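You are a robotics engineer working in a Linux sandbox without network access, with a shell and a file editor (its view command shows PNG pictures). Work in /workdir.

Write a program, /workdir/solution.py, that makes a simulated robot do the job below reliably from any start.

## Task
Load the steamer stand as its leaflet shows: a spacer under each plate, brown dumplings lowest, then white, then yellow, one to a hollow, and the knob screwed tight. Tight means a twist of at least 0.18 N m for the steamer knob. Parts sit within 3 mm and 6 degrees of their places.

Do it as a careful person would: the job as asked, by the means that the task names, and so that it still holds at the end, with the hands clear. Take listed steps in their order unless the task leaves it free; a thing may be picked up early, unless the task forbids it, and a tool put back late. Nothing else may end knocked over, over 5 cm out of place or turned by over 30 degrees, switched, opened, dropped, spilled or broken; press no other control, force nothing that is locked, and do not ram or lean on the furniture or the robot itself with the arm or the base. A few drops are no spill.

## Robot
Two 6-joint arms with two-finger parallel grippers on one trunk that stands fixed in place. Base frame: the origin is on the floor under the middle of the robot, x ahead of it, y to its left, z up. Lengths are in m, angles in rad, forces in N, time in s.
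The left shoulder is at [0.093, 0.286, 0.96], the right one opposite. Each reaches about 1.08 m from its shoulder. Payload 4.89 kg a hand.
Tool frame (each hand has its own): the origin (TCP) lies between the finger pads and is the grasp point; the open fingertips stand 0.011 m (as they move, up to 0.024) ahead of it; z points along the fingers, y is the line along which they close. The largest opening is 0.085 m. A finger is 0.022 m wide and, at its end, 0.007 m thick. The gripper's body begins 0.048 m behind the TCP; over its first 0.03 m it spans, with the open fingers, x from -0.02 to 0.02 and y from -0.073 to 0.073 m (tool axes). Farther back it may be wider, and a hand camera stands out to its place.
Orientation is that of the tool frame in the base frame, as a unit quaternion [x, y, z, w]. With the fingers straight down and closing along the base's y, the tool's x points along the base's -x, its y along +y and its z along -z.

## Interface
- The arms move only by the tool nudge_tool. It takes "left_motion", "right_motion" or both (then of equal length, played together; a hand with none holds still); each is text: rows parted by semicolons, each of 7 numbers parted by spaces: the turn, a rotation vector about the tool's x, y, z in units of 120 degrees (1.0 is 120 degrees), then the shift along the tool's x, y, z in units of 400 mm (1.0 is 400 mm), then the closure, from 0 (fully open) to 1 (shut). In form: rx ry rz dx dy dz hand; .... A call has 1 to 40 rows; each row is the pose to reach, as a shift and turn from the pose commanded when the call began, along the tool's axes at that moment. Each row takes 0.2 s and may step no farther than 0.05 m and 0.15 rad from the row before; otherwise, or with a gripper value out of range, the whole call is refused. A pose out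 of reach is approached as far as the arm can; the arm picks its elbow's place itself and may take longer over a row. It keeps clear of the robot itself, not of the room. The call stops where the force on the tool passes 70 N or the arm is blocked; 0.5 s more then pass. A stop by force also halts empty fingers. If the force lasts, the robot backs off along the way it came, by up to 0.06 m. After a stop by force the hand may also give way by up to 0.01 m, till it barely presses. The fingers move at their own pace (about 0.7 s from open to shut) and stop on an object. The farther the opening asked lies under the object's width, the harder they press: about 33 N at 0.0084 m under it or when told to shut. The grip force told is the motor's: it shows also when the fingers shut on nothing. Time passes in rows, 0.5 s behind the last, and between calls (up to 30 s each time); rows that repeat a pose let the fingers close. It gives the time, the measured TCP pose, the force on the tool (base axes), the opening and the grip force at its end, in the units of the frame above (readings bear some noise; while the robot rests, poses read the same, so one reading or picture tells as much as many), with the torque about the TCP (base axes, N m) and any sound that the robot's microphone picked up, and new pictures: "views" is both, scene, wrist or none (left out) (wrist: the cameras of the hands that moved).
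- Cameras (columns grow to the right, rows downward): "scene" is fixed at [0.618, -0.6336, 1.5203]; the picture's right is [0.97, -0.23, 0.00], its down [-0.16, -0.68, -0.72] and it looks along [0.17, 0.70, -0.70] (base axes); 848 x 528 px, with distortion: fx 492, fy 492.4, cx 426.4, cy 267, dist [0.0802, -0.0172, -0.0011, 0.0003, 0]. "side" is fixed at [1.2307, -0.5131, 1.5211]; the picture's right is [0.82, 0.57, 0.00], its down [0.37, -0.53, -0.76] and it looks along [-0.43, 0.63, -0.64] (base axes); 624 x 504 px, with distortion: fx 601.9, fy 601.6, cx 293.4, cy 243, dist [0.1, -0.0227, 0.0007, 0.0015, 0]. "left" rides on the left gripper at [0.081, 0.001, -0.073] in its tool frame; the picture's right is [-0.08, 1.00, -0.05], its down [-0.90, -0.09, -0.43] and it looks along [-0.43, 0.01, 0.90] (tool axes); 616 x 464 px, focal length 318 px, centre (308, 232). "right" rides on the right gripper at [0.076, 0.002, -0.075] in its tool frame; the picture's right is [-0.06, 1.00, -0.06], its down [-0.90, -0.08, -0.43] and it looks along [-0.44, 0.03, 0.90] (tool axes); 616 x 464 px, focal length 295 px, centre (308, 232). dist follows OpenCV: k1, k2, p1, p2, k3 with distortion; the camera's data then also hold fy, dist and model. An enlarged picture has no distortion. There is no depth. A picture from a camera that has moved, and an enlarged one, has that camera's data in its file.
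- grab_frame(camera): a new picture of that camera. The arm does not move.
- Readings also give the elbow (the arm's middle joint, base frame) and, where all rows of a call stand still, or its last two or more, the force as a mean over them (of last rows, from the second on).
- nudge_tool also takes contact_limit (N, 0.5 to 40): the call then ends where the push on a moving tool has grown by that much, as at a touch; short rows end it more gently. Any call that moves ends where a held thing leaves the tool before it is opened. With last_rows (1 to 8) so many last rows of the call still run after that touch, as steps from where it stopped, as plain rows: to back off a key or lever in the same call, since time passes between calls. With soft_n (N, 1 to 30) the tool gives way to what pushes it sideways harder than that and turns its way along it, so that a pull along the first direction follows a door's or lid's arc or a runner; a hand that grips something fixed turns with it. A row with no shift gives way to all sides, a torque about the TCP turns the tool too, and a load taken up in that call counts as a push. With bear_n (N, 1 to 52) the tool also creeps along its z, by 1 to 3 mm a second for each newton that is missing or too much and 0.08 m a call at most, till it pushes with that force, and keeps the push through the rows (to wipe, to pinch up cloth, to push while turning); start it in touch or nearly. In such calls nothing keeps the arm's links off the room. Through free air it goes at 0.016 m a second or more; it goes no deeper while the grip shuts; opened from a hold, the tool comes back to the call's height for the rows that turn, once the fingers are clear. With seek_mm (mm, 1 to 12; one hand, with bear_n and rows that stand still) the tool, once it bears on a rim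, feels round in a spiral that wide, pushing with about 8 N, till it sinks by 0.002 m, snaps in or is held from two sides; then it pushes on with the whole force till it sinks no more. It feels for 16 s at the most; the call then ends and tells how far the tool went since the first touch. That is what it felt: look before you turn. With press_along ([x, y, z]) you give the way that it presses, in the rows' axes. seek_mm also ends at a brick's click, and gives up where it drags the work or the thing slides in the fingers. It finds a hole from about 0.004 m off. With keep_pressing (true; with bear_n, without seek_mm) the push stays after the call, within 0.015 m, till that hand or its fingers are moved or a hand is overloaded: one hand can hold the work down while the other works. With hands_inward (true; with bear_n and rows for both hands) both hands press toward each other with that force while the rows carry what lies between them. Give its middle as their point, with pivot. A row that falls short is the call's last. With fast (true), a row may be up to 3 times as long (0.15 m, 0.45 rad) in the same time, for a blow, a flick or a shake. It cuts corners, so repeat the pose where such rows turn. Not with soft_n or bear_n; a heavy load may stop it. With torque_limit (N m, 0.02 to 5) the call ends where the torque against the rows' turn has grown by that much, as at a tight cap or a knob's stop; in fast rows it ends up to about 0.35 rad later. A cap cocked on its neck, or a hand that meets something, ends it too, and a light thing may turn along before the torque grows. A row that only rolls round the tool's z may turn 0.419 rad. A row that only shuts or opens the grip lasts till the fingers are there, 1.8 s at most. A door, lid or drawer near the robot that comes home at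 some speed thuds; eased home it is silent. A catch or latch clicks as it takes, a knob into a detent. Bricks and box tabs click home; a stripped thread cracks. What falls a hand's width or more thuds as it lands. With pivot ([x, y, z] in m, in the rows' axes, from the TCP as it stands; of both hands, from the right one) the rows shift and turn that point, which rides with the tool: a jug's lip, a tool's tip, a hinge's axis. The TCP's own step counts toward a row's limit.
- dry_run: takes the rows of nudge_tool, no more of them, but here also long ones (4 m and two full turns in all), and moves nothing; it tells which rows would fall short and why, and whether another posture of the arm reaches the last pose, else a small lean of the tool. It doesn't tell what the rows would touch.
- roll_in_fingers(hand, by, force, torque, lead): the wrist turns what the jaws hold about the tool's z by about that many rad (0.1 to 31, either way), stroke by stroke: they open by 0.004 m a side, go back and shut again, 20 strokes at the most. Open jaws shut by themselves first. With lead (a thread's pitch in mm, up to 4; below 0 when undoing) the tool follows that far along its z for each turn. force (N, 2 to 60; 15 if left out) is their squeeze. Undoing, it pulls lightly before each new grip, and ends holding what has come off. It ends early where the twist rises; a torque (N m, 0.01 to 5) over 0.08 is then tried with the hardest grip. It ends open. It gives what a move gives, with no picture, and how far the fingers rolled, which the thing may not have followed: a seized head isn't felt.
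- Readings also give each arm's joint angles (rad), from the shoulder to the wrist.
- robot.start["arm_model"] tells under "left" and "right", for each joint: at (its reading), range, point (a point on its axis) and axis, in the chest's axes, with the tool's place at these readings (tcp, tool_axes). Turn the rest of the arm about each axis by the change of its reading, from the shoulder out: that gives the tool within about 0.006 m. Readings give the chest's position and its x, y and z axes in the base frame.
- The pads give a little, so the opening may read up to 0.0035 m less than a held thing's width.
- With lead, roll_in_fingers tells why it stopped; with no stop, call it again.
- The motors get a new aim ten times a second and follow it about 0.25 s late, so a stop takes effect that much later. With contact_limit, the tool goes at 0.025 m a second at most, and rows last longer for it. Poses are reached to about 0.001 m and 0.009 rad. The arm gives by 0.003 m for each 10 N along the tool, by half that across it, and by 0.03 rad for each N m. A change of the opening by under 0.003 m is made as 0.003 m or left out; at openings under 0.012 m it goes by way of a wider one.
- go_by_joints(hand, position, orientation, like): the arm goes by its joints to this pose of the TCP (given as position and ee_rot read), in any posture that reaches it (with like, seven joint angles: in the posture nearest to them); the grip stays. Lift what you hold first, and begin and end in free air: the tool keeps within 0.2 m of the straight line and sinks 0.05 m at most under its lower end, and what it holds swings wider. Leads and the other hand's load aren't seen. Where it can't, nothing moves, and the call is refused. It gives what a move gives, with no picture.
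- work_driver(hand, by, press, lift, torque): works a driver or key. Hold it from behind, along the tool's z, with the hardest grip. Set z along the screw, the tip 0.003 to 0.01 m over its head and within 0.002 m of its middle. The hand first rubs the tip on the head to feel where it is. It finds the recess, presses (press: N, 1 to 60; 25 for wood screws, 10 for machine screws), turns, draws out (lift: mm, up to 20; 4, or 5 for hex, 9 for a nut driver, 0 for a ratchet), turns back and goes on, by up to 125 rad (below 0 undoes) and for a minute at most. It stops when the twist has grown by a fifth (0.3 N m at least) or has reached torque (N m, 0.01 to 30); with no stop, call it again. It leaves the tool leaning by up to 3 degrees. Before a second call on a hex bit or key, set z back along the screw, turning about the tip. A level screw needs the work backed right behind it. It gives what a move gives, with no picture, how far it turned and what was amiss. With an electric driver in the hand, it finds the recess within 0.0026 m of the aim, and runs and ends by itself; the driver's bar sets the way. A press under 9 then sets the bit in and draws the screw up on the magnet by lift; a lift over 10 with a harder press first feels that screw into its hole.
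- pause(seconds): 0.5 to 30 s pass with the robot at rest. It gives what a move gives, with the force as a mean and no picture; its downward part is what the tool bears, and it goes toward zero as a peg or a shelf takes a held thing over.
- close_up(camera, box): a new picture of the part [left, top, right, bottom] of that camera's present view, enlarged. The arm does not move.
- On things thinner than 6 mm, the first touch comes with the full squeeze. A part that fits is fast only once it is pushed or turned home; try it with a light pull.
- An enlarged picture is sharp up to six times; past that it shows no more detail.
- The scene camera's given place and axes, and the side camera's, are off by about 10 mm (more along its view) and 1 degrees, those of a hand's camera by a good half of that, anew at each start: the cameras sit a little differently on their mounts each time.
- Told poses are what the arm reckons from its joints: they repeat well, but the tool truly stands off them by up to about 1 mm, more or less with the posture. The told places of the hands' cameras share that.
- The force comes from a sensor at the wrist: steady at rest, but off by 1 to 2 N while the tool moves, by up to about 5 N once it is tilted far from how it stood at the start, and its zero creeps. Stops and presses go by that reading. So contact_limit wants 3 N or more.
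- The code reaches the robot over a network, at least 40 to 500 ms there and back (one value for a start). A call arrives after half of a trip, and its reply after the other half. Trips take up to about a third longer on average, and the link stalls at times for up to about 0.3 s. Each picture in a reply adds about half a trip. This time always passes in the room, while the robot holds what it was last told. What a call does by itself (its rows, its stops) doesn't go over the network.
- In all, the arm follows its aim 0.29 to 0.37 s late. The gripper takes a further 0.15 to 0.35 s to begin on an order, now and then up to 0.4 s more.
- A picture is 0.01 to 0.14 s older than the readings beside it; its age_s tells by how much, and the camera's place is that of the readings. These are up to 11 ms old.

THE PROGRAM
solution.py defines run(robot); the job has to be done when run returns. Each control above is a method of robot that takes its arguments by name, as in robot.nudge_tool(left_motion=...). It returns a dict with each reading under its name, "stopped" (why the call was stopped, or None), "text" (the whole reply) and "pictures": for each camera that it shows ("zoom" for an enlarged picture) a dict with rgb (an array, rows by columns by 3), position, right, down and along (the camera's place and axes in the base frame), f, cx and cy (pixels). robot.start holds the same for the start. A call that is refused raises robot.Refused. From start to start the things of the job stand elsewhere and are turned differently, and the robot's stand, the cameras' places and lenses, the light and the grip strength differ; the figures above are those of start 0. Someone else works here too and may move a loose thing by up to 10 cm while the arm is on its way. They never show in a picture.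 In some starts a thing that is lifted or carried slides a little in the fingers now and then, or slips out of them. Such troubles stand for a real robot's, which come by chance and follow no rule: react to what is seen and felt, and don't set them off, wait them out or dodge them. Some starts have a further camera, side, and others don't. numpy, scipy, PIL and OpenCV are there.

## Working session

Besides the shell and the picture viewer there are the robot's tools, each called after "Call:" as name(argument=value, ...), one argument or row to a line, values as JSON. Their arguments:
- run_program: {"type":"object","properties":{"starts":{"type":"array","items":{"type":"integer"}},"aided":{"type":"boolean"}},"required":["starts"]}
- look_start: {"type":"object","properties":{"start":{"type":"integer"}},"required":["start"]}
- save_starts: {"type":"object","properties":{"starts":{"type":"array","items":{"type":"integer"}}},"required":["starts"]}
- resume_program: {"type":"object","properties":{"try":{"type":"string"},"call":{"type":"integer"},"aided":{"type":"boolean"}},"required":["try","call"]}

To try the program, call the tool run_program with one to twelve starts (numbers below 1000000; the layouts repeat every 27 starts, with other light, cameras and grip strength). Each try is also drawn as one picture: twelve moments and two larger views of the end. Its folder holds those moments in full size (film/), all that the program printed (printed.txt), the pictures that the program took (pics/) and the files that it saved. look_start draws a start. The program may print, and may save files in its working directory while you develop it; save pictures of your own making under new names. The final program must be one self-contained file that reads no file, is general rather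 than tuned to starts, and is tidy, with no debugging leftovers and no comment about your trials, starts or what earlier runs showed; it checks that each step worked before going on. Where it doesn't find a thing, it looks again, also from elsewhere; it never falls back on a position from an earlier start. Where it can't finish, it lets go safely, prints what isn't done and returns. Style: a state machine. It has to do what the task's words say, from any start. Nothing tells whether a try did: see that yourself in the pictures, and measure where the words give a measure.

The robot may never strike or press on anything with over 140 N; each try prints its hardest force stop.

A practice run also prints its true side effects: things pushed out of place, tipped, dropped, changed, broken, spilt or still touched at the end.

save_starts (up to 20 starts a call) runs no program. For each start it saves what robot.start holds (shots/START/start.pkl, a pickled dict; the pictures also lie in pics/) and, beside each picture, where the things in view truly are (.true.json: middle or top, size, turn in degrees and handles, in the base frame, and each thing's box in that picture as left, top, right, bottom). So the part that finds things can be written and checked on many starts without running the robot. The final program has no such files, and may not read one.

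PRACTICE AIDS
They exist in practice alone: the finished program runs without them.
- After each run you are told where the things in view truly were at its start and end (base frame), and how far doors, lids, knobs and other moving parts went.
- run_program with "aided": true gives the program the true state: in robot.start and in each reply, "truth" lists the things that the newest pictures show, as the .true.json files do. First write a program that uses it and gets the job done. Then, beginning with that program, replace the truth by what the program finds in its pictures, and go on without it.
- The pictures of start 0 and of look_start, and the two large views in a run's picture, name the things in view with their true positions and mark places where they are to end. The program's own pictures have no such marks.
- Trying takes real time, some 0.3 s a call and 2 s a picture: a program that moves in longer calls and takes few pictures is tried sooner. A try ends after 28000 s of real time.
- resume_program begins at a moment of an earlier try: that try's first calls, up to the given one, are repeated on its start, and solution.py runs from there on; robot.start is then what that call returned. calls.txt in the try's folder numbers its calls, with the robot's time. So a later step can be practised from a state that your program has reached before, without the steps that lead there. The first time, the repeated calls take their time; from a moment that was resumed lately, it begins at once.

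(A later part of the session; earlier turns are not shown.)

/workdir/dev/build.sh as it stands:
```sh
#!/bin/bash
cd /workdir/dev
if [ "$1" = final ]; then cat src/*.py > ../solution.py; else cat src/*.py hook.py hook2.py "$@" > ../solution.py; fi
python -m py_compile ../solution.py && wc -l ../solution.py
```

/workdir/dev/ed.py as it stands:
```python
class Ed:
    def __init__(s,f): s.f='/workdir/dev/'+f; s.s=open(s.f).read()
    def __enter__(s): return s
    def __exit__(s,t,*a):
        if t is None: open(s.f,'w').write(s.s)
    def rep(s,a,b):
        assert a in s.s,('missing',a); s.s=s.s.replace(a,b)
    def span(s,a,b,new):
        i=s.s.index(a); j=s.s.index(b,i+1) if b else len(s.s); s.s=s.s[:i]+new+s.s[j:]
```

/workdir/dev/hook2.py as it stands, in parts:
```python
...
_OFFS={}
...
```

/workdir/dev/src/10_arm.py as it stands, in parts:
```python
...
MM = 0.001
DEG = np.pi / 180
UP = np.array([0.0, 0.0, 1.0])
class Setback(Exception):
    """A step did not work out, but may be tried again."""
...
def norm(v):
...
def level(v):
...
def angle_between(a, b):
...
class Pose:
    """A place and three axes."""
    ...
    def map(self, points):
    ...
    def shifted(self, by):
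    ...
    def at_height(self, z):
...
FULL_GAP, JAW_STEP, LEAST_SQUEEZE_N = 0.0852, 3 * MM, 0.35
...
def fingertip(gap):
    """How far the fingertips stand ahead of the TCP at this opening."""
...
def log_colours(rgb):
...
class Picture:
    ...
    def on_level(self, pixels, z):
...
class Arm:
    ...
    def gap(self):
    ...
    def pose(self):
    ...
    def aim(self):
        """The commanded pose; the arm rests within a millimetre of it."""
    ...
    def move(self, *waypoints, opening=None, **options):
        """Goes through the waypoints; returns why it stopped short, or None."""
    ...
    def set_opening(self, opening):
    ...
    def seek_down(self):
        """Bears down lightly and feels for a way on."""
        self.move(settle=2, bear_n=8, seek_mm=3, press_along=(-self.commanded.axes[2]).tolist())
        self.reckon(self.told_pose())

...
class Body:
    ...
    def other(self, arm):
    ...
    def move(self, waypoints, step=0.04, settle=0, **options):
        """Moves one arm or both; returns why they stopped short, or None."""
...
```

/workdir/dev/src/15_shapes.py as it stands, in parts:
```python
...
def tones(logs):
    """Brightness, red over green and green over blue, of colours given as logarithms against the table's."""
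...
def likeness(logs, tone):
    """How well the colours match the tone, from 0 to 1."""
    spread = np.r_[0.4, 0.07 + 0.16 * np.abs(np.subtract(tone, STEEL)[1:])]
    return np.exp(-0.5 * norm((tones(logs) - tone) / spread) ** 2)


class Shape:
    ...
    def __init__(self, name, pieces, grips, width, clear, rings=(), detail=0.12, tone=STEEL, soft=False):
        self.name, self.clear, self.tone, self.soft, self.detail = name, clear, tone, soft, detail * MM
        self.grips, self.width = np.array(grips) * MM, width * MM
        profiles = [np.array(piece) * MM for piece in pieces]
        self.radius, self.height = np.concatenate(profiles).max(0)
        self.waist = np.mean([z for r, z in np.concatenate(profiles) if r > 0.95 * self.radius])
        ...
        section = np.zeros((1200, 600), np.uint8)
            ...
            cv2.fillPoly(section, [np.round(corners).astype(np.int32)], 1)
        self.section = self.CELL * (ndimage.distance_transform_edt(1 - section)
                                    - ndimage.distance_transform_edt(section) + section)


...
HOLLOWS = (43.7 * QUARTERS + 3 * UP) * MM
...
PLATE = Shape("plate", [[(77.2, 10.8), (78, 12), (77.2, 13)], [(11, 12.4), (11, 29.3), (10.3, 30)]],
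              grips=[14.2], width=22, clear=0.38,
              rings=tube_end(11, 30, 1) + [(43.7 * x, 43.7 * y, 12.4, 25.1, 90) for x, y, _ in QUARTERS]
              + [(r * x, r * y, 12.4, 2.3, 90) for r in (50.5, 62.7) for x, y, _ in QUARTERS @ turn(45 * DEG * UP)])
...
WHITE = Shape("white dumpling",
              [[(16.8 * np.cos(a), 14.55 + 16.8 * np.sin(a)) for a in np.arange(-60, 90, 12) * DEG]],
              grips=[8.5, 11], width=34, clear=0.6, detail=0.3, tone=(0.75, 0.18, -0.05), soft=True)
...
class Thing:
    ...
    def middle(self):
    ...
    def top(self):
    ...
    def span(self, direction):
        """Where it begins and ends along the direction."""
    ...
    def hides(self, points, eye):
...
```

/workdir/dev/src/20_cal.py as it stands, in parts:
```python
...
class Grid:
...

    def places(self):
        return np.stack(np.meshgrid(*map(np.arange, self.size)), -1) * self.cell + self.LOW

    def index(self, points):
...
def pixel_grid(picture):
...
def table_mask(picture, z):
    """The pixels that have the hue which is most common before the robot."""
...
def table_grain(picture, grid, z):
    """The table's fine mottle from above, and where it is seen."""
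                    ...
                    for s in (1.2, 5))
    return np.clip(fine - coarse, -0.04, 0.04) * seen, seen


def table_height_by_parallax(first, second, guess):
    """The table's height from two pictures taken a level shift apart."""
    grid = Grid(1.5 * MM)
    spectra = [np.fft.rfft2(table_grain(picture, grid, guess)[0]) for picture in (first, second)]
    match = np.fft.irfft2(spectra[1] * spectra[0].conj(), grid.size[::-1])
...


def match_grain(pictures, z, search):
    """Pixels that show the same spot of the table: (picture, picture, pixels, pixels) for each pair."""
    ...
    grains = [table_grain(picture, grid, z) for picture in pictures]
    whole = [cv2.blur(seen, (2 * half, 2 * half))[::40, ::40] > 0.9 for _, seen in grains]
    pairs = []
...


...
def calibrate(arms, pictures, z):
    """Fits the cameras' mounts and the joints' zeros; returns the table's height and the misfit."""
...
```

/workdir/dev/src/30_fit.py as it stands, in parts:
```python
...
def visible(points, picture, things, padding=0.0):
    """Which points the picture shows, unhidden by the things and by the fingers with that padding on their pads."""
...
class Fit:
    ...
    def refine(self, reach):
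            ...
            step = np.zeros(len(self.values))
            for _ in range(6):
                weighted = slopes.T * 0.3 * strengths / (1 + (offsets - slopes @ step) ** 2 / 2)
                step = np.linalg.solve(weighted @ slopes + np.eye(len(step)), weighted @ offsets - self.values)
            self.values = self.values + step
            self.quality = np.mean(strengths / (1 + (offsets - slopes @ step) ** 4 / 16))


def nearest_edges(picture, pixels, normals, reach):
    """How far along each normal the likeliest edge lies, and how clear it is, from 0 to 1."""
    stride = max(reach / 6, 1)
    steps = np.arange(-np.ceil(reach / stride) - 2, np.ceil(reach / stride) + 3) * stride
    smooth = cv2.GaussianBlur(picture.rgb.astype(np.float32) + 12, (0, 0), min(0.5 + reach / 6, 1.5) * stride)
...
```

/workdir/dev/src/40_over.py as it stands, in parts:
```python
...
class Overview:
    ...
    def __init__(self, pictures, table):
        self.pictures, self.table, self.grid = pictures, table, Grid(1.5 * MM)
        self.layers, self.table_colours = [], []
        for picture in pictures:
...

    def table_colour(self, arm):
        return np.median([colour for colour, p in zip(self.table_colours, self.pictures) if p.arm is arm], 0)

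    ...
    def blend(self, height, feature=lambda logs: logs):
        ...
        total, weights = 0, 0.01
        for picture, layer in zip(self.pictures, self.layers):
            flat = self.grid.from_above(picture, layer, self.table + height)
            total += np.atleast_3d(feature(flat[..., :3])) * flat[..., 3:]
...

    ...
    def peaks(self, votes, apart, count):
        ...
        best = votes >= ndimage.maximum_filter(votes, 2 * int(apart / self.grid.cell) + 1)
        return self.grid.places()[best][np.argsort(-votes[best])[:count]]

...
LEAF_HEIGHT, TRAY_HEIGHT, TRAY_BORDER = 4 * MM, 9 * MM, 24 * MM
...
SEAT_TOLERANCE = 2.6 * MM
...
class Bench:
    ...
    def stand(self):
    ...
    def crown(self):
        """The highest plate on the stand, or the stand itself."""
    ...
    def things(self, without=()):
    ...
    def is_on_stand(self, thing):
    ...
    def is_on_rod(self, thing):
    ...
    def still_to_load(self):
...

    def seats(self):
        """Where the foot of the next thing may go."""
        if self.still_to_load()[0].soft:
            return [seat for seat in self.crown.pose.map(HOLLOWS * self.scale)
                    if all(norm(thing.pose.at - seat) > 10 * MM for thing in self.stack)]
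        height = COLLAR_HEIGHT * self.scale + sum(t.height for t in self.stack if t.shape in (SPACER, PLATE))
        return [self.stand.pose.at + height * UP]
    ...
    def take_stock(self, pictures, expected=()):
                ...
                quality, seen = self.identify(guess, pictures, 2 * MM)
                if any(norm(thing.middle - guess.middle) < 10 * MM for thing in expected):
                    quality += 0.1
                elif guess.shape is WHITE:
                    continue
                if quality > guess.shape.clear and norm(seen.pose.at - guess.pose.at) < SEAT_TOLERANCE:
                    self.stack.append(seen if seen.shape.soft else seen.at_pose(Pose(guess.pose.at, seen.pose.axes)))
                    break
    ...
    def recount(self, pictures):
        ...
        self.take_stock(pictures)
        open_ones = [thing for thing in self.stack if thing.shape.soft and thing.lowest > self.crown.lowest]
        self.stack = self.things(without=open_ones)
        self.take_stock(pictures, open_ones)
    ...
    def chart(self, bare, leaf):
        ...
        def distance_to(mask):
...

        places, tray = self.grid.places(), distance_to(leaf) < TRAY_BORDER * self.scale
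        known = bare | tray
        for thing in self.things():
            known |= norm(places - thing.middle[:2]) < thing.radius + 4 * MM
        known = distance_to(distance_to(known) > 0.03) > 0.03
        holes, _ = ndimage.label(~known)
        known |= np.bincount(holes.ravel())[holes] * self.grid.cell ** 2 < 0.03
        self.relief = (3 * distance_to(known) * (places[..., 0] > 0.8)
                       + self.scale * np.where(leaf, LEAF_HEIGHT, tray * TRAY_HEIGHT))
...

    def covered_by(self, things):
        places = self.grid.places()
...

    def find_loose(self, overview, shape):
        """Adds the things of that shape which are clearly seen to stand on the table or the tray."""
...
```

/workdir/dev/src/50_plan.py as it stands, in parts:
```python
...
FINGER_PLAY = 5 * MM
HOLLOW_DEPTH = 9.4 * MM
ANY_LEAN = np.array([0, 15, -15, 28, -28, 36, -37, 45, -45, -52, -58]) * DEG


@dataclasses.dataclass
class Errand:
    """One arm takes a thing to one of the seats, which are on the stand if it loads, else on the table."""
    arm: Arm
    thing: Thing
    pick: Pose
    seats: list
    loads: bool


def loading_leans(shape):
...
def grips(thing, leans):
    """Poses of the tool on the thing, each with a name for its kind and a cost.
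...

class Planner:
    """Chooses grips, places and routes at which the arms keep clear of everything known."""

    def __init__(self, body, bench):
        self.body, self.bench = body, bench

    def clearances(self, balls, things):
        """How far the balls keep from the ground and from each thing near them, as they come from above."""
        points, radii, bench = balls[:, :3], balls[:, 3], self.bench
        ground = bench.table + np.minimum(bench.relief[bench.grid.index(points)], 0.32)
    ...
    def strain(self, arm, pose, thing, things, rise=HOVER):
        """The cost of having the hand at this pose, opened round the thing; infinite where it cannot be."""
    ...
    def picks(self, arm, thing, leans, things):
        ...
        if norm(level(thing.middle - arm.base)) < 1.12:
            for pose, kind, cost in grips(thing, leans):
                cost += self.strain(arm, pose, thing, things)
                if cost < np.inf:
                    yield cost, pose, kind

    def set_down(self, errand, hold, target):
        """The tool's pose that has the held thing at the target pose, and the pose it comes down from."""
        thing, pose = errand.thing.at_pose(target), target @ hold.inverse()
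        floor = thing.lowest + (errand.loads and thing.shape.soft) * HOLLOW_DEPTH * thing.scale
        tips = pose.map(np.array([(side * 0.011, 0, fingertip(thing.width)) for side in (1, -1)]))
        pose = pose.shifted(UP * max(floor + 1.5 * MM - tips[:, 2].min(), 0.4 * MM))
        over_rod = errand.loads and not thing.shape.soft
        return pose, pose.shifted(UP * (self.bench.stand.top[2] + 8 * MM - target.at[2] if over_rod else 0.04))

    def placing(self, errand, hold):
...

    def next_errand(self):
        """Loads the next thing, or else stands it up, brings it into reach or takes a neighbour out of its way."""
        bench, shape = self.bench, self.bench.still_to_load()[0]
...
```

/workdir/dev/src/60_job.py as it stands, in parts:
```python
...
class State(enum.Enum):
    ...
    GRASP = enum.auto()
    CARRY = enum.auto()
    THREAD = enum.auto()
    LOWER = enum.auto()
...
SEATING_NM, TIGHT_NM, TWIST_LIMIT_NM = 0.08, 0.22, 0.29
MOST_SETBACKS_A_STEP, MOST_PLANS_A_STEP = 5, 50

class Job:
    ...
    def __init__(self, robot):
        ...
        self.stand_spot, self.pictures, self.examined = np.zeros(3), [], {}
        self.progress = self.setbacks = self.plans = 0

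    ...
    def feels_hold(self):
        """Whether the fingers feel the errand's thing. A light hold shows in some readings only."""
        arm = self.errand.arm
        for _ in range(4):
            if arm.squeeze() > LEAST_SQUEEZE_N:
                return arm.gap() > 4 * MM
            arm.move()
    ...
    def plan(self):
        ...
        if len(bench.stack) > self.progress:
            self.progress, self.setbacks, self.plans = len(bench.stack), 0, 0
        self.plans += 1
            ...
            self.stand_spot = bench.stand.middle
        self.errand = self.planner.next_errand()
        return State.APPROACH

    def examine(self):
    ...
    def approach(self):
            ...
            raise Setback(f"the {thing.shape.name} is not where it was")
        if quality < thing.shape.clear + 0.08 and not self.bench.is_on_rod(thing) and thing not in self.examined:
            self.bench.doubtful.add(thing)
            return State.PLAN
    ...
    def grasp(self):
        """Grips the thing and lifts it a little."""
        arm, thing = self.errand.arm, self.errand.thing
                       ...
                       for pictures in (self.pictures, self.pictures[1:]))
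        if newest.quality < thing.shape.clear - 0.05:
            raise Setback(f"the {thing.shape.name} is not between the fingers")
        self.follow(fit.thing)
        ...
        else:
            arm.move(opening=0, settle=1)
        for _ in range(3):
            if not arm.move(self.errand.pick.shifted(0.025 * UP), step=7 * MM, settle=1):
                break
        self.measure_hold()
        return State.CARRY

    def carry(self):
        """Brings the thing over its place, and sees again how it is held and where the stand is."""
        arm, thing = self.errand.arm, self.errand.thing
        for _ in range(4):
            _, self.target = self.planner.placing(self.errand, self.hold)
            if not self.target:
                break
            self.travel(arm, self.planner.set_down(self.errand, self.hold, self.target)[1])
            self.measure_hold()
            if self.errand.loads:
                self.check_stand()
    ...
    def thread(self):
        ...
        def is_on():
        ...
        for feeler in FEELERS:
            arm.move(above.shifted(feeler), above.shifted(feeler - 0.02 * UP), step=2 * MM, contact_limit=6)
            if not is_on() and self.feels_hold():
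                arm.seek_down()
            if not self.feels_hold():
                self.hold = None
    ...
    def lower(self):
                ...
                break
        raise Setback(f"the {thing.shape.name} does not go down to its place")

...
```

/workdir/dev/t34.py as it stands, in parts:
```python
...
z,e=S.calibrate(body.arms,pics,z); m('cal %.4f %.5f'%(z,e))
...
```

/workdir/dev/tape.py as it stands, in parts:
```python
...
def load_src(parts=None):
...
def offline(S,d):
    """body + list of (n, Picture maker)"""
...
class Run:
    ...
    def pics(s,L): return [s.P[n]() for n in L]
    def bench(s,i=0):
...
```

```bash
cd /workdir/dev && cat > p1.py <<'E'
from ed import Ed
with Ed('src/15_shapes.py') as e:
    e.rep('''        self.section = self.CELL * (ndimage.distance_transform_edt(1 - section)
                                    - ndimage.distance_transform_edt(section) + section)
''','''        outside, inside = (cv2.distanceTransform(mask, cv2.DIST_L2, cv2.DIST_MASK_PRECISE)
                           for mask in (1 - section, section))
        self.section = self.CELL * (outside - inside + section)
''')
with Ed('src/20_cal.py') as e:
    e.rep('''    return np.clip(fine - coarse, -0.04, 0.04) * seen, seen
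''','''    return np.round(128 + 127 * np.clip((fine - coarse) / 0.04, -1, 1) * seen).astype(np.uint8), seen > 0
''')
    e.rep('np.fft.rfft2(table_grain(picture, grid, guess)[0]) for','np.fft.rfft2(table_grain(picture, grid, guess)[0] - 128.0) for')
    e.rep('cv2.blur(seen, (2 * half, 2 * half))','cv2.blur(seen.astype(np.float32), (2 * half, 2 * half))')
with Ed('src/40_over.py') as e:
    e.span('''        self.layers, self.table_colours = [], []''','''    def table_colour''','''        self.table_colours = [np.median(log_colours(p.rgb)[table_mask(p, table)], 0) for p in pictures]
        self.weights = []
        for picture in pictures:
            ground = picture.on_level(pixel_grid(picture)[2::4, 2::4], table)
            nearness = np.exp(-(norm(ground - picture.pose.at) / 0.45) ** 3)
            weight = nearness * visible(ground.reshape(-1, 3), picture, []).reshape(nearness.shape)
            self.weights.append(cv2.erode(weight.astype(np.float32), np.ones((5, 5)), borderValue=0))

''')
    e.rep('''        for picture, layer in zip(self.pictures, self.layers):
''','''        for picture, colour, weight in zip(self.pictures, self.table_colours, self.weights):
            layer = np.dstack([log_colours(picture.rgb) - colour, cv2.resize(weight, picture.rgb.shape[1::-1])])
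''')
E
python p1.py && python t34.py 037_start45; python - <<'E'
import numpy as np,re
R=[];N=[]
for l in open('/tmp/t35.txt'):
    p=l.split(); v=re.findall(r'-?\d+\.?\d*',' '.join(p[4:])); R.append([float(x) for x in v]); N.append(p[0]+p[2])
R=np.array(R);N=np.array(N)
print({k:round(R[N==k,4].mean(),2) for k in sorted(set(N))})
E
```

```text
pics 141 MB peak 141 MB now 1s
parallax 189 MB peak 148 MB now 1s
cal 0.7496 0.00013 263 MB peak 147 MB now 8s
overview 263 MB peak 169 MB now 10s
stand 263 MB peak 231 MB now 14s
tones 290 MB peak 250 MB now 16s
survey 19 334 MB peak 294 MB now 31s
{np.str_('28r'): np.float64(0.01), np.str_('29r'): np.float64(0.15), np.str_('30r'): np.float64(0.1), np.str_('31r'): np.float64(0.26), np.str_('32l'): np.float64(0.2), np.str_('32r'): np.float64(0.0), np.str_('42r'): np.float64(-0.01), np.str_('43r'): np.float64(-0.05), np.str_('44r'): np.float64(-0.02), np.str_('45r'): np.float64(0.01), np.str_('46r'): np.float64(0.08), np.str_('47r'): np.float64(-0.05), np.str_('48r'): np.float64(-0.04), np.str_('51r'): np.float64(0.05), np.str_('52r'): np.float64(0.03), np.str_('53l'): np.float64(0.0), np.str_('53r'): np.float64(0.08), np.str_('54l'): np.float64(-0.7), np.str_('56r'): np.float64(0.01)}
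```

```bash
cd /workdir/dev && cat > p2.py <<'E'
from ed import Ed
with Ed('src/20_cal.py') as e:
    e.rep('''    def places(self):
        return np.stack(np.meshgrid(*map(np.arange, self.size)), -1) * self.cell + self.LOW
''','''    @functools.cached_property
    def places(self):
        lines = [np.float32(low + self.cell * np.arange(count)) for low, count in zip(self.LOW, self.size)]
        return np.stack(np.meshgrid(*lines), -1)

    def within(self, radius, point):
        return norm(self.places - np.float32(point[:2])) < radius
''')
with Ed('src/15_shapes.py') as e:
    e.rep('''    return np.exp(-0.5 * norm((tones(logs) - tone) / spread) ** 2)''','''    return np.exp(-0.5 * norm((tones(logs) - np.float32(tone)) / np.float32(spread)) ** 2)''')
with Ed('src/40_over.py') as e:
    e.rep('self.grid.places()[best]','self.grid.places[best]')
    e.rep('''        places, tray = self.grid.places(), distance_to(leaf) < TRAY_BORDER * self.scale
        known = bare | tray
        for thing in self.things():
            known |= norm(places - thing.middle[:2]) < thing.radius + 4 * MM
''','''        tray = distance_to(leaf) < TRAY_BORDER * self.scale
        known = bare | tray | self.covered_by(self.things(), 4 * MM)
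''')
    e.rep('(places[..., 0] > 0.8)','(self.grid.places[..., 0] > 0.8)')
    e.span('    def covered_by','    def find_loose','''    def covered_by(self, things, margin=0.0):
        return np.any([self.grid.within(thing.radius + margin, thing.middle) for thing in things], 0)

''')
E
python p2.py && python t34.py 037_start45; python -c "import numpy; print(numpy.__version__)"
```

```text
pics 141 MB peak 141 MB now 1s
parallax 189 MB peak 149 MB now 1s
cal 0.7496 0.00013 264 MB peak 147 MB now 9s
overview 264 MB peak 169 MB now 10s
stand 264 MB peak 237 MB now 14s
tones 296 MB peak 242 MB now 16s
survey 19 341 MB peak 306 MB now 29s
2.3.5
```

```bash
cd /workdir/dev && cat > p3.py <<'E'
from ed import Ed
with Ed('src/10_arm.py') as e:
    e.rep('seek_mm=3,','seek_mm=2.5,')
with Ed('src/40_over.py') as e:
    e.rep('''    def seats(self):
        """Where the foot of the next thing may go."""
        if self.still_to_load()[0].soft:
            return [seat for seat in self.crown.pose.map(HOLLOWS * self.scale)
                    if all(norm(thing.pose.at - seat) > 10 * MM for thing in self.stack)]
''','''    def is_hidden(self, thing, eye):
        return any(other.hides(thing.top[None] - 5 * MM * UP, eye)[0] for other in self.things(without=[thing]))

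    def open_dumplings(self):
        return [thing for thing in self.stack if thing.shape.soft and thing.lowest > self.crown.lowest]

    def hollows(self):
        return self.crown.pose.map(HOLLOWS * self.scale)

    def seats(self):
        """Where the foot of the next thing may go."""
        if self.still_to_load()[0].soft:
            return [seat for seat in self.hollows() if all(norm(t.pose.at - seat) > 10 * MM for t in self.stack)]
''')
    e.rep('''                if any(norm(thing.middle - guess.middle) < 10 * MM for thing in expected):
                    quality += 0.1
                elif guess.shape is WHITE:
                    continue
                if quality > guess.shape.clear and norm(seen.pose.at - guess.pose.at) < SEAT_TOLERANCE:
''','''                offset = norm(seen.pose.at - guess.pose.at)
                if any(norm(thing.middle - guess.middle) < 10 * MM for thing in expected):
                    quality, offset = quality + 0.1, offset - guess.shape.soft * 2.5 * MM
                elif guess.shape is WHITE:
                    continue
                if quality > guess.shape.clear and offset < SEAT_TOLERANCE:
''')
    e.rep('''        open_ones = [thing for thing in self.stack if thing.shape.soft and thing.lowest > self.crown.lowest]
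''','''        open_ones = self.open_dumplings()
''')
with Ed('src/50_plan.py') as e:
    e.rep('''    seats: list
    loads: bool
''','''    seats: list
    loads: bool
    slides: bool = False
''')
    e.rep('''    """One arm takes a thing to one of the seats, which are on the stand if it loads, else on the table."""
''','''    """One arm takes a thing to one of the seats, which are on the stand if it loads, else on the table.

    If it slides, the thing is not lifted.
    """
''')
    e.rep('''    """Chooses grips, places and routes at which the arms keep clear of everything known."""

    def __init__(self, body, bench):
        self.body, self.bench = body, bench
''','''    """Chooses grips, places and routes at which the arms keep clear of everything known.

    failed: the picks that ended in a setback; others are preferred to them.
    """

    def __init__(self, body, bench):
        self.body, self.bench, self.failed = body, bench, []
''')
    e.rep('''            for pose, kind, cost in grips(thing, leans):
                cost += self.strain(arm, pose, thing, things)
''','''            for pose, kind, cost in grips(thing, leans):
                if thing.shape.soft and self.bench.is_on_stand(thing) and self.bench.crown.shape is PLATE:
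                    pose = raised(pose, thing, self.bench.hollows()[0, 2] + HOLLOW_DEPTH * thing.scale)
                cost += self.strain(arm, pose, thing, things) + 6 * sum(
                    norm(pose.at - pick.at) < 0.01 and angle_between(pose.axes[:, 0], pick.axes[:, 0]) < 25 * DEG
                    for pick in self.failed)
''')
    e.span('''        tips = pose.map(np.array([(side * 0.011''','''        return pose, pose.shifted(UP * (self.bench.stand.top''','''        over_rod = errand.loads and not thing.shape.soft
        pose = raised(pose.shifted(0.4 * MM * UP - over_rod * OVERREACH * level(pose.axis)), thing, floor)
''')
    e.rep('''class Planner:
''','''def raised(pose, thing, floor):
    """The tool's pose, raised as far as keeps the fingertips, shut on the thing, off that level."""
    tips = pose.map(np.array([(side * 0.011, 0, fingertip(thing.width)) for side in (1, -1)]))
    return pose.shifted(UP * max(floor + 1.5 * MM - tips[:, 2].min(), 0))


class Planner:
''')
    e.rep('''HOLLOW_DEPTH = 9.4 * MM
''','''HOLLOW_DEPTH = 9.4 * MM
OVERREACH = 1.1 * MM
WELL_SEATED = 2 * MM
''')
    e.rep('''    def next_errand(self):
''','''    def sliding_errand(self):
        """Slides a dumpling to the middle of its hollow; None if all lie well that can be reached."""
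        for thing, seat in itertools.product(self.bench.open_dumplings(), self.bench.hollows()):
            errand = WELL_SEATED < norm(seat - thing.pose.at) < 10 * MM and self.errand([thing], [seat], loads=True)
            if errand:
                return dataclasses.replace(errand, slides=True)
        return None

    def next_errand(self):
''')
with Ed('src/60_job.py') as e:
    e.rep('''    CARRY = enum.auto()
''','''    SLIDE = enum.auto()
    LIFT = enum.auto()
    CARRY = enum.auto()
''')
    e.rep('MOST_SETBACKS_A_STEP, MOST_PLANS_A_STEP = 5, 50','MOST_SETBACKS_A_STEP, MOST_PLANS_A_STEP, MOST_SLIDES_A_STEP = 5, 50, 3')
    e.rep('self.progress = self.setbacks = self.plans = 0','self.progress = self.setbacks = self.plans = self.slides = 0')
    e.rep('self.progress, self.setbacks, self.plans = len(bench.stack), 0, 0','self.progress, self.setbacks, self.plans, self.slides = len(bench.stack), 0, 0, 0')
    e.rep('''        self.errand = self.planner.next_errand()
        return State.APPROACH
''','''        self.errand = self.slides < MOST_SLIDES_A_STEP and self.planner.sliding_errand() or self.planner.next_errand()
        if self.errand.slides:
            self.slides += 1
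            bench.stack.remove(self.errand.thing)
            bench.loose.append(self.errand.thing)
        return State.APPROACH
''')
    e.rep('''        if quality < thing.shape.clear + 0.08 and not self.bench.is_on_rod(thing) and thing not in self.examined:
''','''        trusted = self.errand.slides or self.bench.is_on_rod(thing) or thing in self.examined
        if quality < thing.shape.clear + 0.08 and not trusted:
''')
    e.rep('''        """Grips the thing and lifts it a little."""''','''        """Grips the thing."""''')
    e.rep('''        if newest.quality < thing.shape.clear - 0.05:
''','''        if newest.quality < thing.shape.clear - 0.05 and not self.bench.is_hidden(thing, self.pictures[1].pose.at):
''')
    e.rep('''            arm.move(opening=0, settle=1)
        for _ in range(3):
            if not arm.move(self.errand.pick.shifted(0.025 * UP), step=7 * MM, settle=1):
                break
''','''            arm.move(opening=0, settle=1)
        return State.SLIDE if self.errand.slides else State.LIFT

    def slide(self):
        """Shifts the dumpling to the middle of its hollow."""
        arm, thing = self.errand.arm, self.errand.thing
        self.target = Pose(self.errand.seats[0], thing.pose.axes)
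        shift = level(self.target.at - (arm.pose() @ self.hold).at)
        arm.move(arm.aim().shifted(shift + MM * UP), step=MM, settle=1, contact_limit=4)
        return State.RELEASE

    def lift(self):
        """Lifts the thing a little, and sees that it came along."""
        for _ in range(3):
            if not self.errand.arm.move(self.errand.pick.shifted(0.025 * UP), step=7 * MM, settle=1):
                break
''')
    e.rep('''        arm = self.errand.arm
        arm.set_opening(max(self.errand.thing.width, arm.gap()) + 2 * FINGER_PLAY if self.hold else arm.opening)
        self.hold = None
''','''        """Opens and rises. A dumpling is first eased, so that it sinks straight down between the fingers."""
        arm, thing = self.errand.arm, self.errand.thing
        if self.hold:
            opening = max(thing.width, arm.gap()) + 2 * FINGER_PLAY
            for _ in range(2 * thing.shape.soft):
                arm.move(opening=arm.gap() + JAW_STEP, settle=1)
            arm.set_opening(opening)
        self.hold = None
''')
    e.rep('''            arm.move(above.shifted(feeler), above.shifted(feeler - 0.02 * UP), step=2 * MM, contact_limit=6)
            if not is_on() and self.feels_hold():
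                arm.seek_down()
''','''            below = above.shifted(feeler - 0.02 * UP)
            arm.move(above.shifted(feeler), below, step=2 * MM, contact_limit=6)
            if not is_on() and self.feels_hold():
                arm.move(below, step=2 * MM, contact_limit=6)
            if not is_on() and self.feels_hold():
                arm.seek_down()
''')
    e.span('''        for _ in range(3):
            if arm.pose().at[2] > height:''','''        raise Setback(f"the {thing.shape.name} does not go down''','''        for _ in range(6):
            before = arm.pose().at[2]
            stopped = before > height and arm.move(arm.aim().at_height(height) if on_rod else goal,
                                                   step=5 * MM, contact_limit=12 if on_rod else 4)
            if arm.pose().at[2] < height + 3 * MM:
                return State.RELEASE
            if not on_rod and "left the tool" not in (stopped or ""):
                break
            if on_rod and arm.pose().at[2] > before - 2 * MM:
                arm.seek_down()
''')
E
python p3.py; cat t36.py; grep -h -B3 -A6 "went since" /workdir/runs/037_start52/log.txt | cut -c1-260 | head -60
```

```text
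# forces while threading and lowering on the rod (tool-level frame)
from tape import *
import re
S=load_src()
for d in [x for a in sys.argv[2:] for x in sorted(glob.glob('/workdir/runs/'+a))]:
    L=open(d+'/log.txt').read(); T={n:(name,kw,rep) for n,name,kw,rep in read_pk(d+'/tape.pkl')}
    for blk in L.split('\nPLAN')[1:]:
        m=re.search(r'(left|right) (spacer|plate).*load',blk); a=re.search(r'att \[([^\]]*)\]\nTHREAD  #(\d+).*RELEASE  #(\d+)',blk,re.S)
        if not(m and a) or m[2] not in sys.argv[1]: continue
        h=m[1]; n0=int(a[2]); R=S.turn(S.UP*float(a[1].split()[0])*S.DEG)
        while T[n0][0]!='nudge_tool': n0-=1
        r0=T[n0][2]; s='%s %3d %s%s'%(d[-2:],n0,h[0],m[2][0])
        for n in range(int(a[2])+1,int(a[3])+1):
            name,kw,r=T[n]
            if name!='nudge_tool': continue
            s+=' |%s%s %4.1f %4.1f %4.0f F%3.0f%3.0f%3.0f'%('S'*('seek_mm' in kw),'!'*bool(r['stopped']),*((np.array(r[h+'_position'])-r0[h+'_position'])@R*1e3),*((np.array(r[h+'_ft_force'])-r0[h+'_ft_force'])@R))
        st=re.search(r'INSPECT.*?stand.*?moved \[(.*?)\]',blk,re.S); print(s,'stand',(np.array(st[1].split(),float)@R)[:2].round(1))
THREAD  #436 t=733.2
LOWER  #437 t=738.0
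   #438 nudge_tool t=739.6: stopped in row 5 (right hand): the force on the tool changed by as much as was asked
   #439 nudge_tool t=763.3: the right tool went since the first touch: [0.0011, -0.0001, -0.0025]
   gap 18.5 squeeze 21.9 force [-6.7, 4.1, 9.2] att [26.2 39.1  0.1]
   placed off by [ 1.32 -0.1  -2.23] aim [ 1.32 -0.1  -2.23]
RELEASE  #439 t=763.3
INSPECT  #441 t=767.4
  fit209 stand+13 q=0.55 at [0.7435 0.077  0.8379] moved [1.8 1.3 0. ] tilt 0.0 truth: d=[ 0.5  0.  -0.1] tilt=0
  fit210 spacer q=0.66 at [0.7434 0.0766 0.8749] moved [-0.1 -0.5  0. ] tilt 0.0 truth: d=[ 0.4 -0.4 -0.1] tilt=0
```

```bash
cd /workdir/dev && cat x4.py; echo ---; cat x5.py; cat > x5.py <<'E'
_OFFS.update({3:(0.003,0,0),5:(0,-0.003,0),9:(0.002,0.003,0),15:(-0.003,0,0),16:(0,0.003,0),18:(0.0025,0.0025,0)})
E
./build.sh x5.py
```

```text
_run0=run
def run(robot):
    k=int(robot.start['left_position'][0]*1e4)%3
    _DROPS.update([{1:0.06,3:0.06,5:-0.03,9:0.06,15:0.05},{7:-0.06,10:-0.03,16:-0.02,19:0.06},{2:0.08,11:0.1,13:0.1,17:0.1,19:0.04}][k]); log('drops',_DROPS); _run0(robot)
---

_run0=run
def run(robot):
    _OFFS.update({6:(0.004,0.002,0),12:(-0.003,0.003,0),15:(0.001,0.0045,0),18:(0.0045,-0.001,0)})
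    _run0(robot)
2166 ../solution.py
```

Call:
run_program(
  starts=[51,54],
  aided=true,
)

```text
start 51: the program ran to its end; ended at 1316 s after 725 calls; force stops 0; side effects: none; picture: runs/038_start51/film.png
truly, at the start (base frame, m): steamer stand middle [0.857, -0.073, 0.829], turned 170.0 degrees; spacer tube middle [0.741, -0.046, 0.747], turned 175.0 degrees; steamer plate middle [0.699, 0.138, 0.75], turned -59.0 degrees; jaggery dumpling middle [0.884, -0.397, 0.75], turned -36.0 degrees; jaggery dumpling middle [0.858, -0.259, 0.75], turned -1.0 degrees; jaggery dumpling middle [0.912, -0.254, 0.75], turned 52.0 degrees; jaggery dumpling middle [0.922, -0.2, 0.75], turned -113.0 degrees; spacer tube middle [0.695, -0.246, 0.747], turned 77.0 degrees; steamer plate middle [0.699, 0.404, 0.75], turned 5.0 degrees; rice dumpling middle [0.977, -0.245, 0.754], turned 95.0 degrees; rice dumpling middle [0.987, -0.397, 0.754], turned 17.0 degrees; rice dumpling middle [0.937, -0.304, 0.754], turned -98.0 degrees; rice dumpling middle [0.936, -0.367, 0.754], turned 79.0 degrees; spacer tube middle [1.01, -0.456, 0.747], turned 158.0 degrees; steamer plate middle [0.957, 0.241, 0.75], turned 144.0 degrees; saffron dumpling middle [0.979, -0.176, 0.757], turned 138.0 degrees
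truly, at the end (base frame, m): steamer stand middle [0.725, -0.15, 0.829], turned 171.0 degrees; spacer tube middle [0.726, -0.15, 0.759], turned 162.0 degrees; steamer plate middle [0.726, -0.15, 0.839], turned -45.0 degrees; jaggery dumpling middle [0.756, -0.12, 0.784], turned -21.0 degrees; jaggery dumpling middle [0.696, -0.18, 0.784], turned -3.0 degrees; jaggery dumpling middle [0.696, -0.119, 0.784], turned 113.0 degrees; jaggery dumpling middle [0.756, -0.181, 0.784], turned 23.0 degrees; spacer tube middle [0.726, -0.15, 0.866], turned 1.0 degrees; steamer plate middle [0.726, -0.15, 0.785], turned -45.0 degrees; rice dumpling middle [0.695, -0.12, 0.842], turned 96.0 degrees; rice dumpling middle [0.757, -0.18, 0.842], turned 93.0 degrees; rice dumpling middle [0.756, -0.12, 0.842], turned -83.0 degrees; rice dumpling middle [0.697, -0.18, 0.842], turned 97.0 degrees; spacer tube middle [0.726, -0.15, 0.812], turned 159.0 degrees; steamer plate middle [0.725, -0.15, 0.892], turned 136.0 degrees; saffron dumpling middle [0.755, -0.181, 0.898], turned -117.0 degrees
Done: the stand is loaded and the knob is tight.

start 54: the program ran to its end; ended at 1101 s after 693 calls; force stops 0; side effects: none; picture: runs/038_start54/film.png
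truly, at the start (base frame, m): steamer stand middle [0.913, 0.291, 0.836], turned 92.0 degrees; spacer tube middle [0.64, 0.195, 0.749], turned 140.0 degrees; steamer plate middle [0.69, 0.337, 0.752], turned -26.0 degrees; jaggery dumpling middle [0.86, -0.003, 0.752], turned -68.0 degrees; jaggery dumpling middle [0.9, -0.117, 0.752], turned -178.0 degrees; jaggery dumpling middle [0.731, -0.027, 0.752], turned 135.0 degrees; jaggery dumpling middle [0.78, 0.032, 0.752], turned -32.0 degrees; spacer tube middle [0.717, 0.14, 0.749], turned 36.0 degrees; steamer plate middle [0.713, 0.535, 0.752], turned -51.0 degrees; rice dumpling middle [0.842, -0.165, 0.757], turned -95.0 degrees; rice dumpling middle [0.787, -0.105, 0.757], turned -91.0 degrees; rice dumpling middle [0.848, -0.079, 0.757], turned 147.0 degrees; rice dumpling middle [0.752, -0.073, 0.757], turned 80.0 degrees; spacer tube middle [0.792, 0.133, 0.749], turned 79.0 degrees; steamer plate middle [0.94, 0.531, 0.752], turned 143.0 degrees; saffron dumpling middle [0.828, 0.065, 0.759], turned -11.0 degrees
truly, at the end (base frame, m): steamer stand middle [0.89, 0.3, 0.836], turned 92.0 degrees; spacer tube middle [0.891, 0.3, 0.761], turned 163.0 degrees; steamer plate middle [0.89, 0.301, 0.79], turned -16.0 degrees; jaggery dumpling middle [0.845, 0.312, 0.789], turned -22.0 degrees; jaggery dumpling middle [0.879, 0.256, 0.789], turned -163.0 degrees; jaggery dumpling middle [0.935, 0.288, 0.789], turned -165.0 degrees; jaggery dumpling middle [0.902, 0.345, 0.789], turned 13.0 degrees; spacer tube middle [0.891, 0.301, 0.818], turned 51.0 degrees; steamer plate middle [0.89, 0.301, 0.847], turned -104.0 degrees; rice dumpling middle [0.879, 0.257, 0.851], turned -47.0 degrees; rice dumpling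 middle [0.903, 0.345, 0.851], turned -31.0 degrees; rice dumpling middle [0.847, 0.312, 0.851], turned 162.0 degrees; rice dumpling middle [0.936, 0.289, 0.851], turned 111.0 degrees; spacer tube middle [0.89, 0.301, 0.875], turned 95.0 degrees; steamer plate middle [0.89, 0.301, 0.904], turned 162.0 degrees; saffron dumpling middle [0.905, 0.346, 0.91], turned 33.0 degrees
Done: the stand is loaded and the knob is tight.
```

```bash
cd /workdir/dev && python sm.py '038*'; python t35.py '038*' | cut -c1-140; python t38.py '038*'; for d in /workdir/runs/038*; do grep -A9 '^SLIDE' $d/log.txt | grep -E 'SLIDE|fit.*q=0.[5-9]|stopp' | cut -c1-170; done
```

```text
038_start51 t=1309.6 Rst> Rsp Lpl Rbr DROP Rbr Rbr DROP Rbr Rbr Rsp Lpl Rwh DROP Rwh Rwh Rwh Rwh Rsp Lpl Rye DROP Rye Rye DROP Rye Rye Rye Rye EXA Rye DROP Rye Rkn SCR#706 TIG#711 tq tq Rkn WIT#724
038_start54 t=1095.4 Lst> Lsp Lpl Lbr DROP Lbr Lbr DROP Lbr Lbr Lsp Lpl Lwh DROP Lwh Lwh Lwh Lwh Lsp Lpl Lye DROP Lye Lye DROP Lye Lye DROP Lye Rkn> Lkn SCR#674 TIG#679 tq Lkn WIT#692
51 126 r b lean   8 rad -135 sq 1.0 hold  -0.5   0.2  -0.4 placed   0.4   0.0   5.9 seen   0.6   0.4 |0.7
51 154 r b lean   8 rad  135 sq 0.6 hold  -0.2   0.0   0.4 placed   0.1   0.2   6.7 seen  -0.5   1.1 |1.2
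51 186 r b lean   8 rad -135 sq 1.2 hold  -0.1   0.3   0.5 placed  -0.7   0.5   5.3 seen  -2.7   0.5 |2.7
51 246 r b lean   8 rad  135 sq 1.2 hold   0.1   0.2   0.2 placed  -0.0  -0.4   5.5 seen   0.8  -0.4 |0.9
51 322 r w lean   0 rad -150 sq 0.4 hold   1.0  -0.2  -1.0 placed  -0.7  -0.2   2.6 seen   1.4   2.1 |2.5
51 375 r w lean  -0 rad   30 sq 1.1 hold  -0.4  -0.3   0.7 placed  -0.2   0.1   2.1 seen  -0.4   0.4 |0.6
51 402 r w lean   8 rad  135 sq 1.1 hold   0.1  -0.1   0.7 placed  -0.3   0.3   4.0 seen  -0.2   0.4 |0.4
51 434 r w lean   8 rad -135 sq 1.8 hold  -6.2   0.6  -3.7 placed   0.4  -0.2   3.6 seen   0.6  -0.5 |0.8
51 511 r y lean   0 rad   30 sq 1.5 hold   1.7  -0.3  -2.3 placed  -0.1   0.0   4.8 seen  -2.7   1.0 |2.9
51 569 r y lean  -8 rad -150 sq 1.8 hold  -0.2  -0.1  -0.7 placed   0.0  -0.2   6.6 seen   0.3   2.3 |2.3
51 619 r y lean  16 rad  135 sq 1.9 hold   0.1  -0.1   0.1 placed   0.5   0.3   7.8 seen  -0.2   0.3 |0.4
51 660 r y lean -24 rad  -45 sq 1.1 hold  -0.5   0.0   0.4 placed  -0.0  -0.0   8.8 seen   1.2   1.9 |2.3
54 126 l b lean   8 rad  135 sq 0.5 hold  -0.4  -0.2   0.2 placed  -0.3   0.4   6.8 seen  -1.4  -0.1 |1.4
54 156 l b lean   0 rad  -45 sq 0.5 hold  -0.5  -0.5   0.5 placed   0.6  -0.3   4.3 seen   0.1  -0.4 |0.4
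54 186 l b lean   0 rad   44 sq 0.3 hold  -0.5  -0.5   0.4 placed   0.7  -0.5   5.8 seen  -0.4  -2.0 |2.1
54 239 l b lean  24 rad -120 sq 0.5 hold   0.1  -0.5  -0.2 placed   0.4  -0.1   5.4 seen   0.5  -0.8 |1.0
54 314 l w lean   8 rad  165 sq 0.9 hold   0.1  -0.1   0.3 placed  -1.2   0.6   4.6 seen   1.8   2.9 |3.4
54 366 l w lean   0 rad  -15 sq 0.8 hold  -0.0  -0.4   0.5 placed   0.3  -0.4   2.4 seen   0.5  -1.0 |1.1
54 399 l w lean  -0 rad   45 sq 0.6 hold   0.2  -0.2   0.4 placed   1.0  -0.1   1.9 seen   1.0  -0.4 |1.1
54 428 l w lean  16 rad -120 sq 0.7 hold   0.3  -0.5  -0.8 placed  -0.9   0.6   6.6 seen  -0.4   0.3 |0.5
54 501 l y lean   0 rad  165 sq 1.1 hold  -0.6  -0.4   0.6 placed   0.1  -0.6   6.0 seen  -2.9  -0.7 |3.0
54 556 l y lean   0 rad   45 sq 0.7 hold  -0.7  -0.6   0.1 placed   0.7  -0.3   5.7 seen   0.7   1.3 |1.5
54 584 l y lean  16 rad  -14 sq 0.6 hold  -0.6  -0.4   0.7 placed   0.8  -0.4   9.1 seen   0.2  -0.3 |0.3
54 614 l y lean  24 rad -120 sq 0.9 hold   0.2  -0.4   0.4 placed   0.6   0.0   8.9 seen  -1.1   2.9 |3.1
51 j0.7 j0.7 j0.7 j0.7 r0.7 r0.7 r0.7 r1.5 s1.5
54 j1.9 j1.9 j1.0 j0.6 r0.5 r2.0 r1.5 r1.8 s1.6
SLIDE  #216 t=360.1
  fit97 brown  q=0.86 at [ 0.7563 -0.18    0.7849] moved [ 0.2 -0.7 -0. ] tilt 0.0 truth: d=[ 0.3 -0.   0.9] tilt=0
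  fit99 brown  q=0.92 at [ 0.8834 -0.3965  0.7499] moved [-0.2  0.2  0. ] tilt 0.0 truth: d=[-0.6  0.5 -0.1] tilt=0
SLIDE  #345 t=568.8
  fit153 white  q=0.83 at [ 0.6966 -0.1804  0.8427] moved [ 0.6  0.3 -0. ] tilt 0.0 truth: d=[-0.4  0.6  0.7] tilt=0
SLIDE  #537 t=858.0
  fit228 yellow q=0.53 at [ 0.7545 -0.1189  0.8982] moved [-1. -0.  0.] tilt 0.0 
SLIDE  #590 t=933.4
  fit248 yellow q=0.76 at [ 0.6956 -0.1804  0.8982] moved [0.2 0.2 0. ] tilt 0.0 
SLIDE  #684 t=1084.4
  fit279 knob q=0.72 at [ 0.6889 -0.2913  0.7533] moved [-0.1  0.3  0. ] tilt 0.0 
  fit280 knob q=0.74 at [ 0.6889 -0.2911  0.7533] moved [-0.   0.2  0. ] tilt 0.0 
SLIDE  #205 t=292.6
  fit97 brown  q=0.82 at [0.9021 0.3446 0.7876] moved [-1.3  0.2 -0. ] tilt 0.0 truth: d=[-0.9 -0.4 -1.4] tilt=0
  fit99 brown  q=0.89 at [ 0.9016 -0.1172  0.7502] moved [ 0.7 -0.2  0. ] tilt 0.0 truth: d=[ 1.6 -0.2 -1.8] tilt=0
SLIDE  #337 t=464.5
  fit151 white  q=0.86 at [0.8464 0.312  0.8493] moved [-0.1  0.2  0. ] tilt 0.0 truth: d=[-0.6  0.  -1.7] tilt=0
SLIDE  #525 t=703.6
  fit230 yellow q=0.78 at [0.8463 0.3105 0.9085] moved [ 0.3 -0.9  0. ] tilt 0.0 
SLIDE  #634 t=838.3
  fit268 yellow q=0.63 at [0.8792 0.2557 0.9085] moved [-1.5 -0.4 -0. ] tilt 0.0 
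  fit269 knob q=0.70 at [ 0.7272 -0.3015  0.7538] moved [-0.2  0.3  0. ] tilt 0.0 
  fit270 knob q=0.73 at [ 0.7271 -0.3013  0.7538] moved [-0.1  0.1  0. ] tilt 0.0 
```

```bash
cd /workdir/dev && cat > t41.py <<'E'
from tape import *
for d in [x for a in sys.argv[1:] for x in sorted(glob.glob('/workdir/runs/'+a))]:
    try: b=pickle.load(open(sorted(glob.glob(d+'/bench*.pkl'))[0],'rb'))
    except Exception: continue
    f=open(d+'/tape.pkl','rb'); tr=pickle.load(f)[3]['truth']; z=np.mean([t['foot_top_z'][0] for t in tr if 'plate' in t['name'] or 'spacer' in t['name']]); k=[t for t in tr if 'stand' in t['name']][0]['size'][2]/0.1907
    print(d[-2:],'dz %.1f'%((b['table']-z)*1e3),'scale %.3f true %.3f'%(b['scale'],k),'joints',*[np.round(a[2]*1e3,1) for a in b['arms']])
E
python t41.py '03[2-8]*'
```

```text
18 dz -0.4 scale 0.934 true 0.933 joints [ 0.3 -0.4  0.4 -1.   0. ] [ 1.  -0.4 -0.5 -0.2 -0.3]
19 dz -0.4 scale 1.032 true 1.033 joints [-0.2  0.3  0.3  3.4  0.4] [ 0.1  3.1 -1.7  2.7  1.1]
21 dz 0.8 scale 0.942 true 0.939 joints [ 0.2 -0.8 -0.1  1.8  1.3] [ 0.9  0.5 -0.3  1.5  1. ]
23 dz 0.2 scale 1.009 true 1.007 joints [ 0.1  0.1 -0.2  0.2  0.1] [-0.3 -0.2 -0.1  0.2  0.3]
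25 dz -0.2 scale 1.001 true 0.996 joints [-0.1 -0.1 -0.3  0.4 -0.1] [-0.5  0.2 -0.9  0.5  0.3]
26 dz 0.1 scale 0.971 true 0.970 joints [ 1.3  0.2 -0.7  1.5 -0.6] [ 0.1 -0.2  0.1 -0.2 -1. ]
27 dz 0.1 scale 1.055 true 1.049 joints [ 0.2 -0.7 -0.2 -2.4  2. ] [-0.4 -1.5  1.1 -1.4  2. ]
28 dz 0.4 scale 1.069 true 1.064 joints [-0.4 -0.  -0.6 -0.7 -0.3] [ 0.8  0.9 -1.1 -0.3 -2.9]
29 dz 0.1 scale 0.996 true 0.991 joints [ 1.  -0.4 -0.  -0.2 -1. ] [ 1.4  0.6  1.  -1.8 -2.7]
30 dz 0.3 scale 0.994 true 0.991 joints [ 0.1 -0.2 -0.4 -2.4 -0.7] [-0.2  0.2 -0.2 -1.8 -1. ]
31 dz 0.4 scale 0.924 true 0.923 joints [-0.3  0.4  0.2 -0.6 -0.3] [ 0.6  0.2 -0.4 -1.3  0.6]
32 dz 0.1 scale 0.919 true 0.918 joints [ 0.5  0.   0.3  1.1 -0.6] [ 0.8  0.9 -0.1  0.8 -0.5]
28 dz 0.6 scale 1.069 true 1.064 joints [-0.3 -0.1 -0.8 -0.5 -0.4] [ 0.5  0.4 -0.5 -0.6 -2.5]
29 dz 0.2 scale 0.996 true 0.991 joints [ 1.3 -0.6  0.1  0.1 -1.6] [ 1.4  0.2  1.5 -1.8 -2.7]
42 dz -0.4 scale 0.982 true 0.981 joints [ 0.2 -0.4  0.5 -1.3 -1.2] [ 0.3  0.4 -0.1 -0.4 -0.3]
43 dz -0.3 scale 0.935 true 0.933 joints [ 0.2 -0.3 -0.5  0.2 -0.1] [-0.3 -0.4 -0.1  0.2 -0.7]
44 dz -0.0 scale 1.076 true 1.075 joints [-0.7 -0.2 -0.1 -1.3  1.3] [-0.1  1.4  0.1 -1.   1. ]
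45 dz -0.4 scale 0.933 true 0.933 joints [ 0.5  0.3 -0.5 -0.7 -0.9] [ 0.1 -0.1  0.3 -0.6 -0.9]
46 dz -0.2 scale 1.035 true 1.033 joints [-0.3  0.3  2.3 -1.2  0.5] [-0.1  0.5 -0.7 -1.1 -1.2]
47 dz -0.4 scale 0.964 true 0.965 joints [ 0.6  0.2 -0.1  0.3 -2. ] [-0.1  0.4  0.3 -0.4 -2.3]
48 dz -0.0 scale 0.939 true 0.939 joints [-1.3  0.8 -1.   1.4 -0.2] [ 0.5  0.4 -0.  -0.   0.3]
50 dz -0.2 scale 1.013 true 1.007 joints [ 0.2  0.2  0.1  0.6 -0.2] [0.4 0.3 0.  0.8 0.3]
51 dz 0.2 scale 0.988 true 0.986 joints [ 0.4 -0.4 -0.6  0.5 -0.5] [ 0.6 -0.3 -0.1  0.9  0.2]
52 dz -0.5 scale 1.000 true 0.996 joints [-0.2  0.5  0.  -0.7 -1.5] [ 0.2  0.3 -0.4 -0.7 -1.4]
53 dz -0.3 scale 0.970 true 0.970 joints [ 1.1  0.6  0.3 -0.  -0.2] [ 0.3  0.3 -0.4  0.3 -0.7]
54 dz -0.7 scale 1.057 true 1.049 joints [-0.1  0.1  0.1 -0.1  0.9] [ 0.7  1.8 -0.9  2.8  0.5]
56 dz 0.0 scale 0.996 true 0.991 joints [ 0.1 -0.  -0.  -0.   0.6] [ 0.4 -0.1 -0.4 -0.1  0. ]
51 dz -0.0 scale 0.988 true 0.986 joints [ 0.4  0.  -0.6  0.3 -0.4] [ 0.5 -0.  -0.2  0.9  0.3]
54 dz -1.7 scale 1.055 true 1.049 joints [-0.4 -0.  -0.3 -0.1  1. ] [ 0.3  2.9 -1.1  2.4 -0.2]
```

```bash
cd /workdir/dev && cat > t42.py <<'E'
from tape import *
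S=load_src()
for d in [x for a in sys.argv[1:] for x in sorted(glob.glob('/workdir/runs/'+a))]:
    body,P,T=offline(S,d); pics=[P[n]() for n in sorted(P)[:22]]
    if len(pics)<22: continue
    tr=T[0][3]['truth']; zt=np.mean([t['foot_top_z'][0] for t in tr if 'plate' in t['name'] or 'spacer' in t['name']])
    z=np.mean([S.table_height_by_parallax(pics[k],pics[k+2],0.76) for k in(0,1)])
    z,e=S.calibrate(body.arms,pics,z); pr=S.match_grain(pics,z,5)
    n=np.zeros(22,int)
    for i,j,a,b in pr: n[i]+=len(a); n[j]+=len(a)
    print(d[-11:],'dz %.2f misfit %.2f'%((z-zt)*1e3,e*1e3),'L',n[::2],'R',n[1::2])
cv2.imwrite('/workdir/pics/a.png',np.hstack([p.rgb[...,::-1] for p in pics[:2]]))
E
python t42.py '038_start51' '037_start54' '038_start54'
```

```text
038_start51 dz 0.03 misfit 0.18 L [483 392 319 290 257 392 464 401 522 510 362] R [395 328 251 242 294 395 407 440 493 496 337]
037_start54 dz -0.71 misfit 0.32 L [4 0 0 0 0 0 0 0 6 0 4] R [127  81 109  61 143  91 146  65 107 114  76]
038_start54 dz -1.69 misfit 0.32 L [ 8  0  0  0  0  0  9  0 16  9  8] R [123  87  97  62 140 100 151  71 103 103  73]
```

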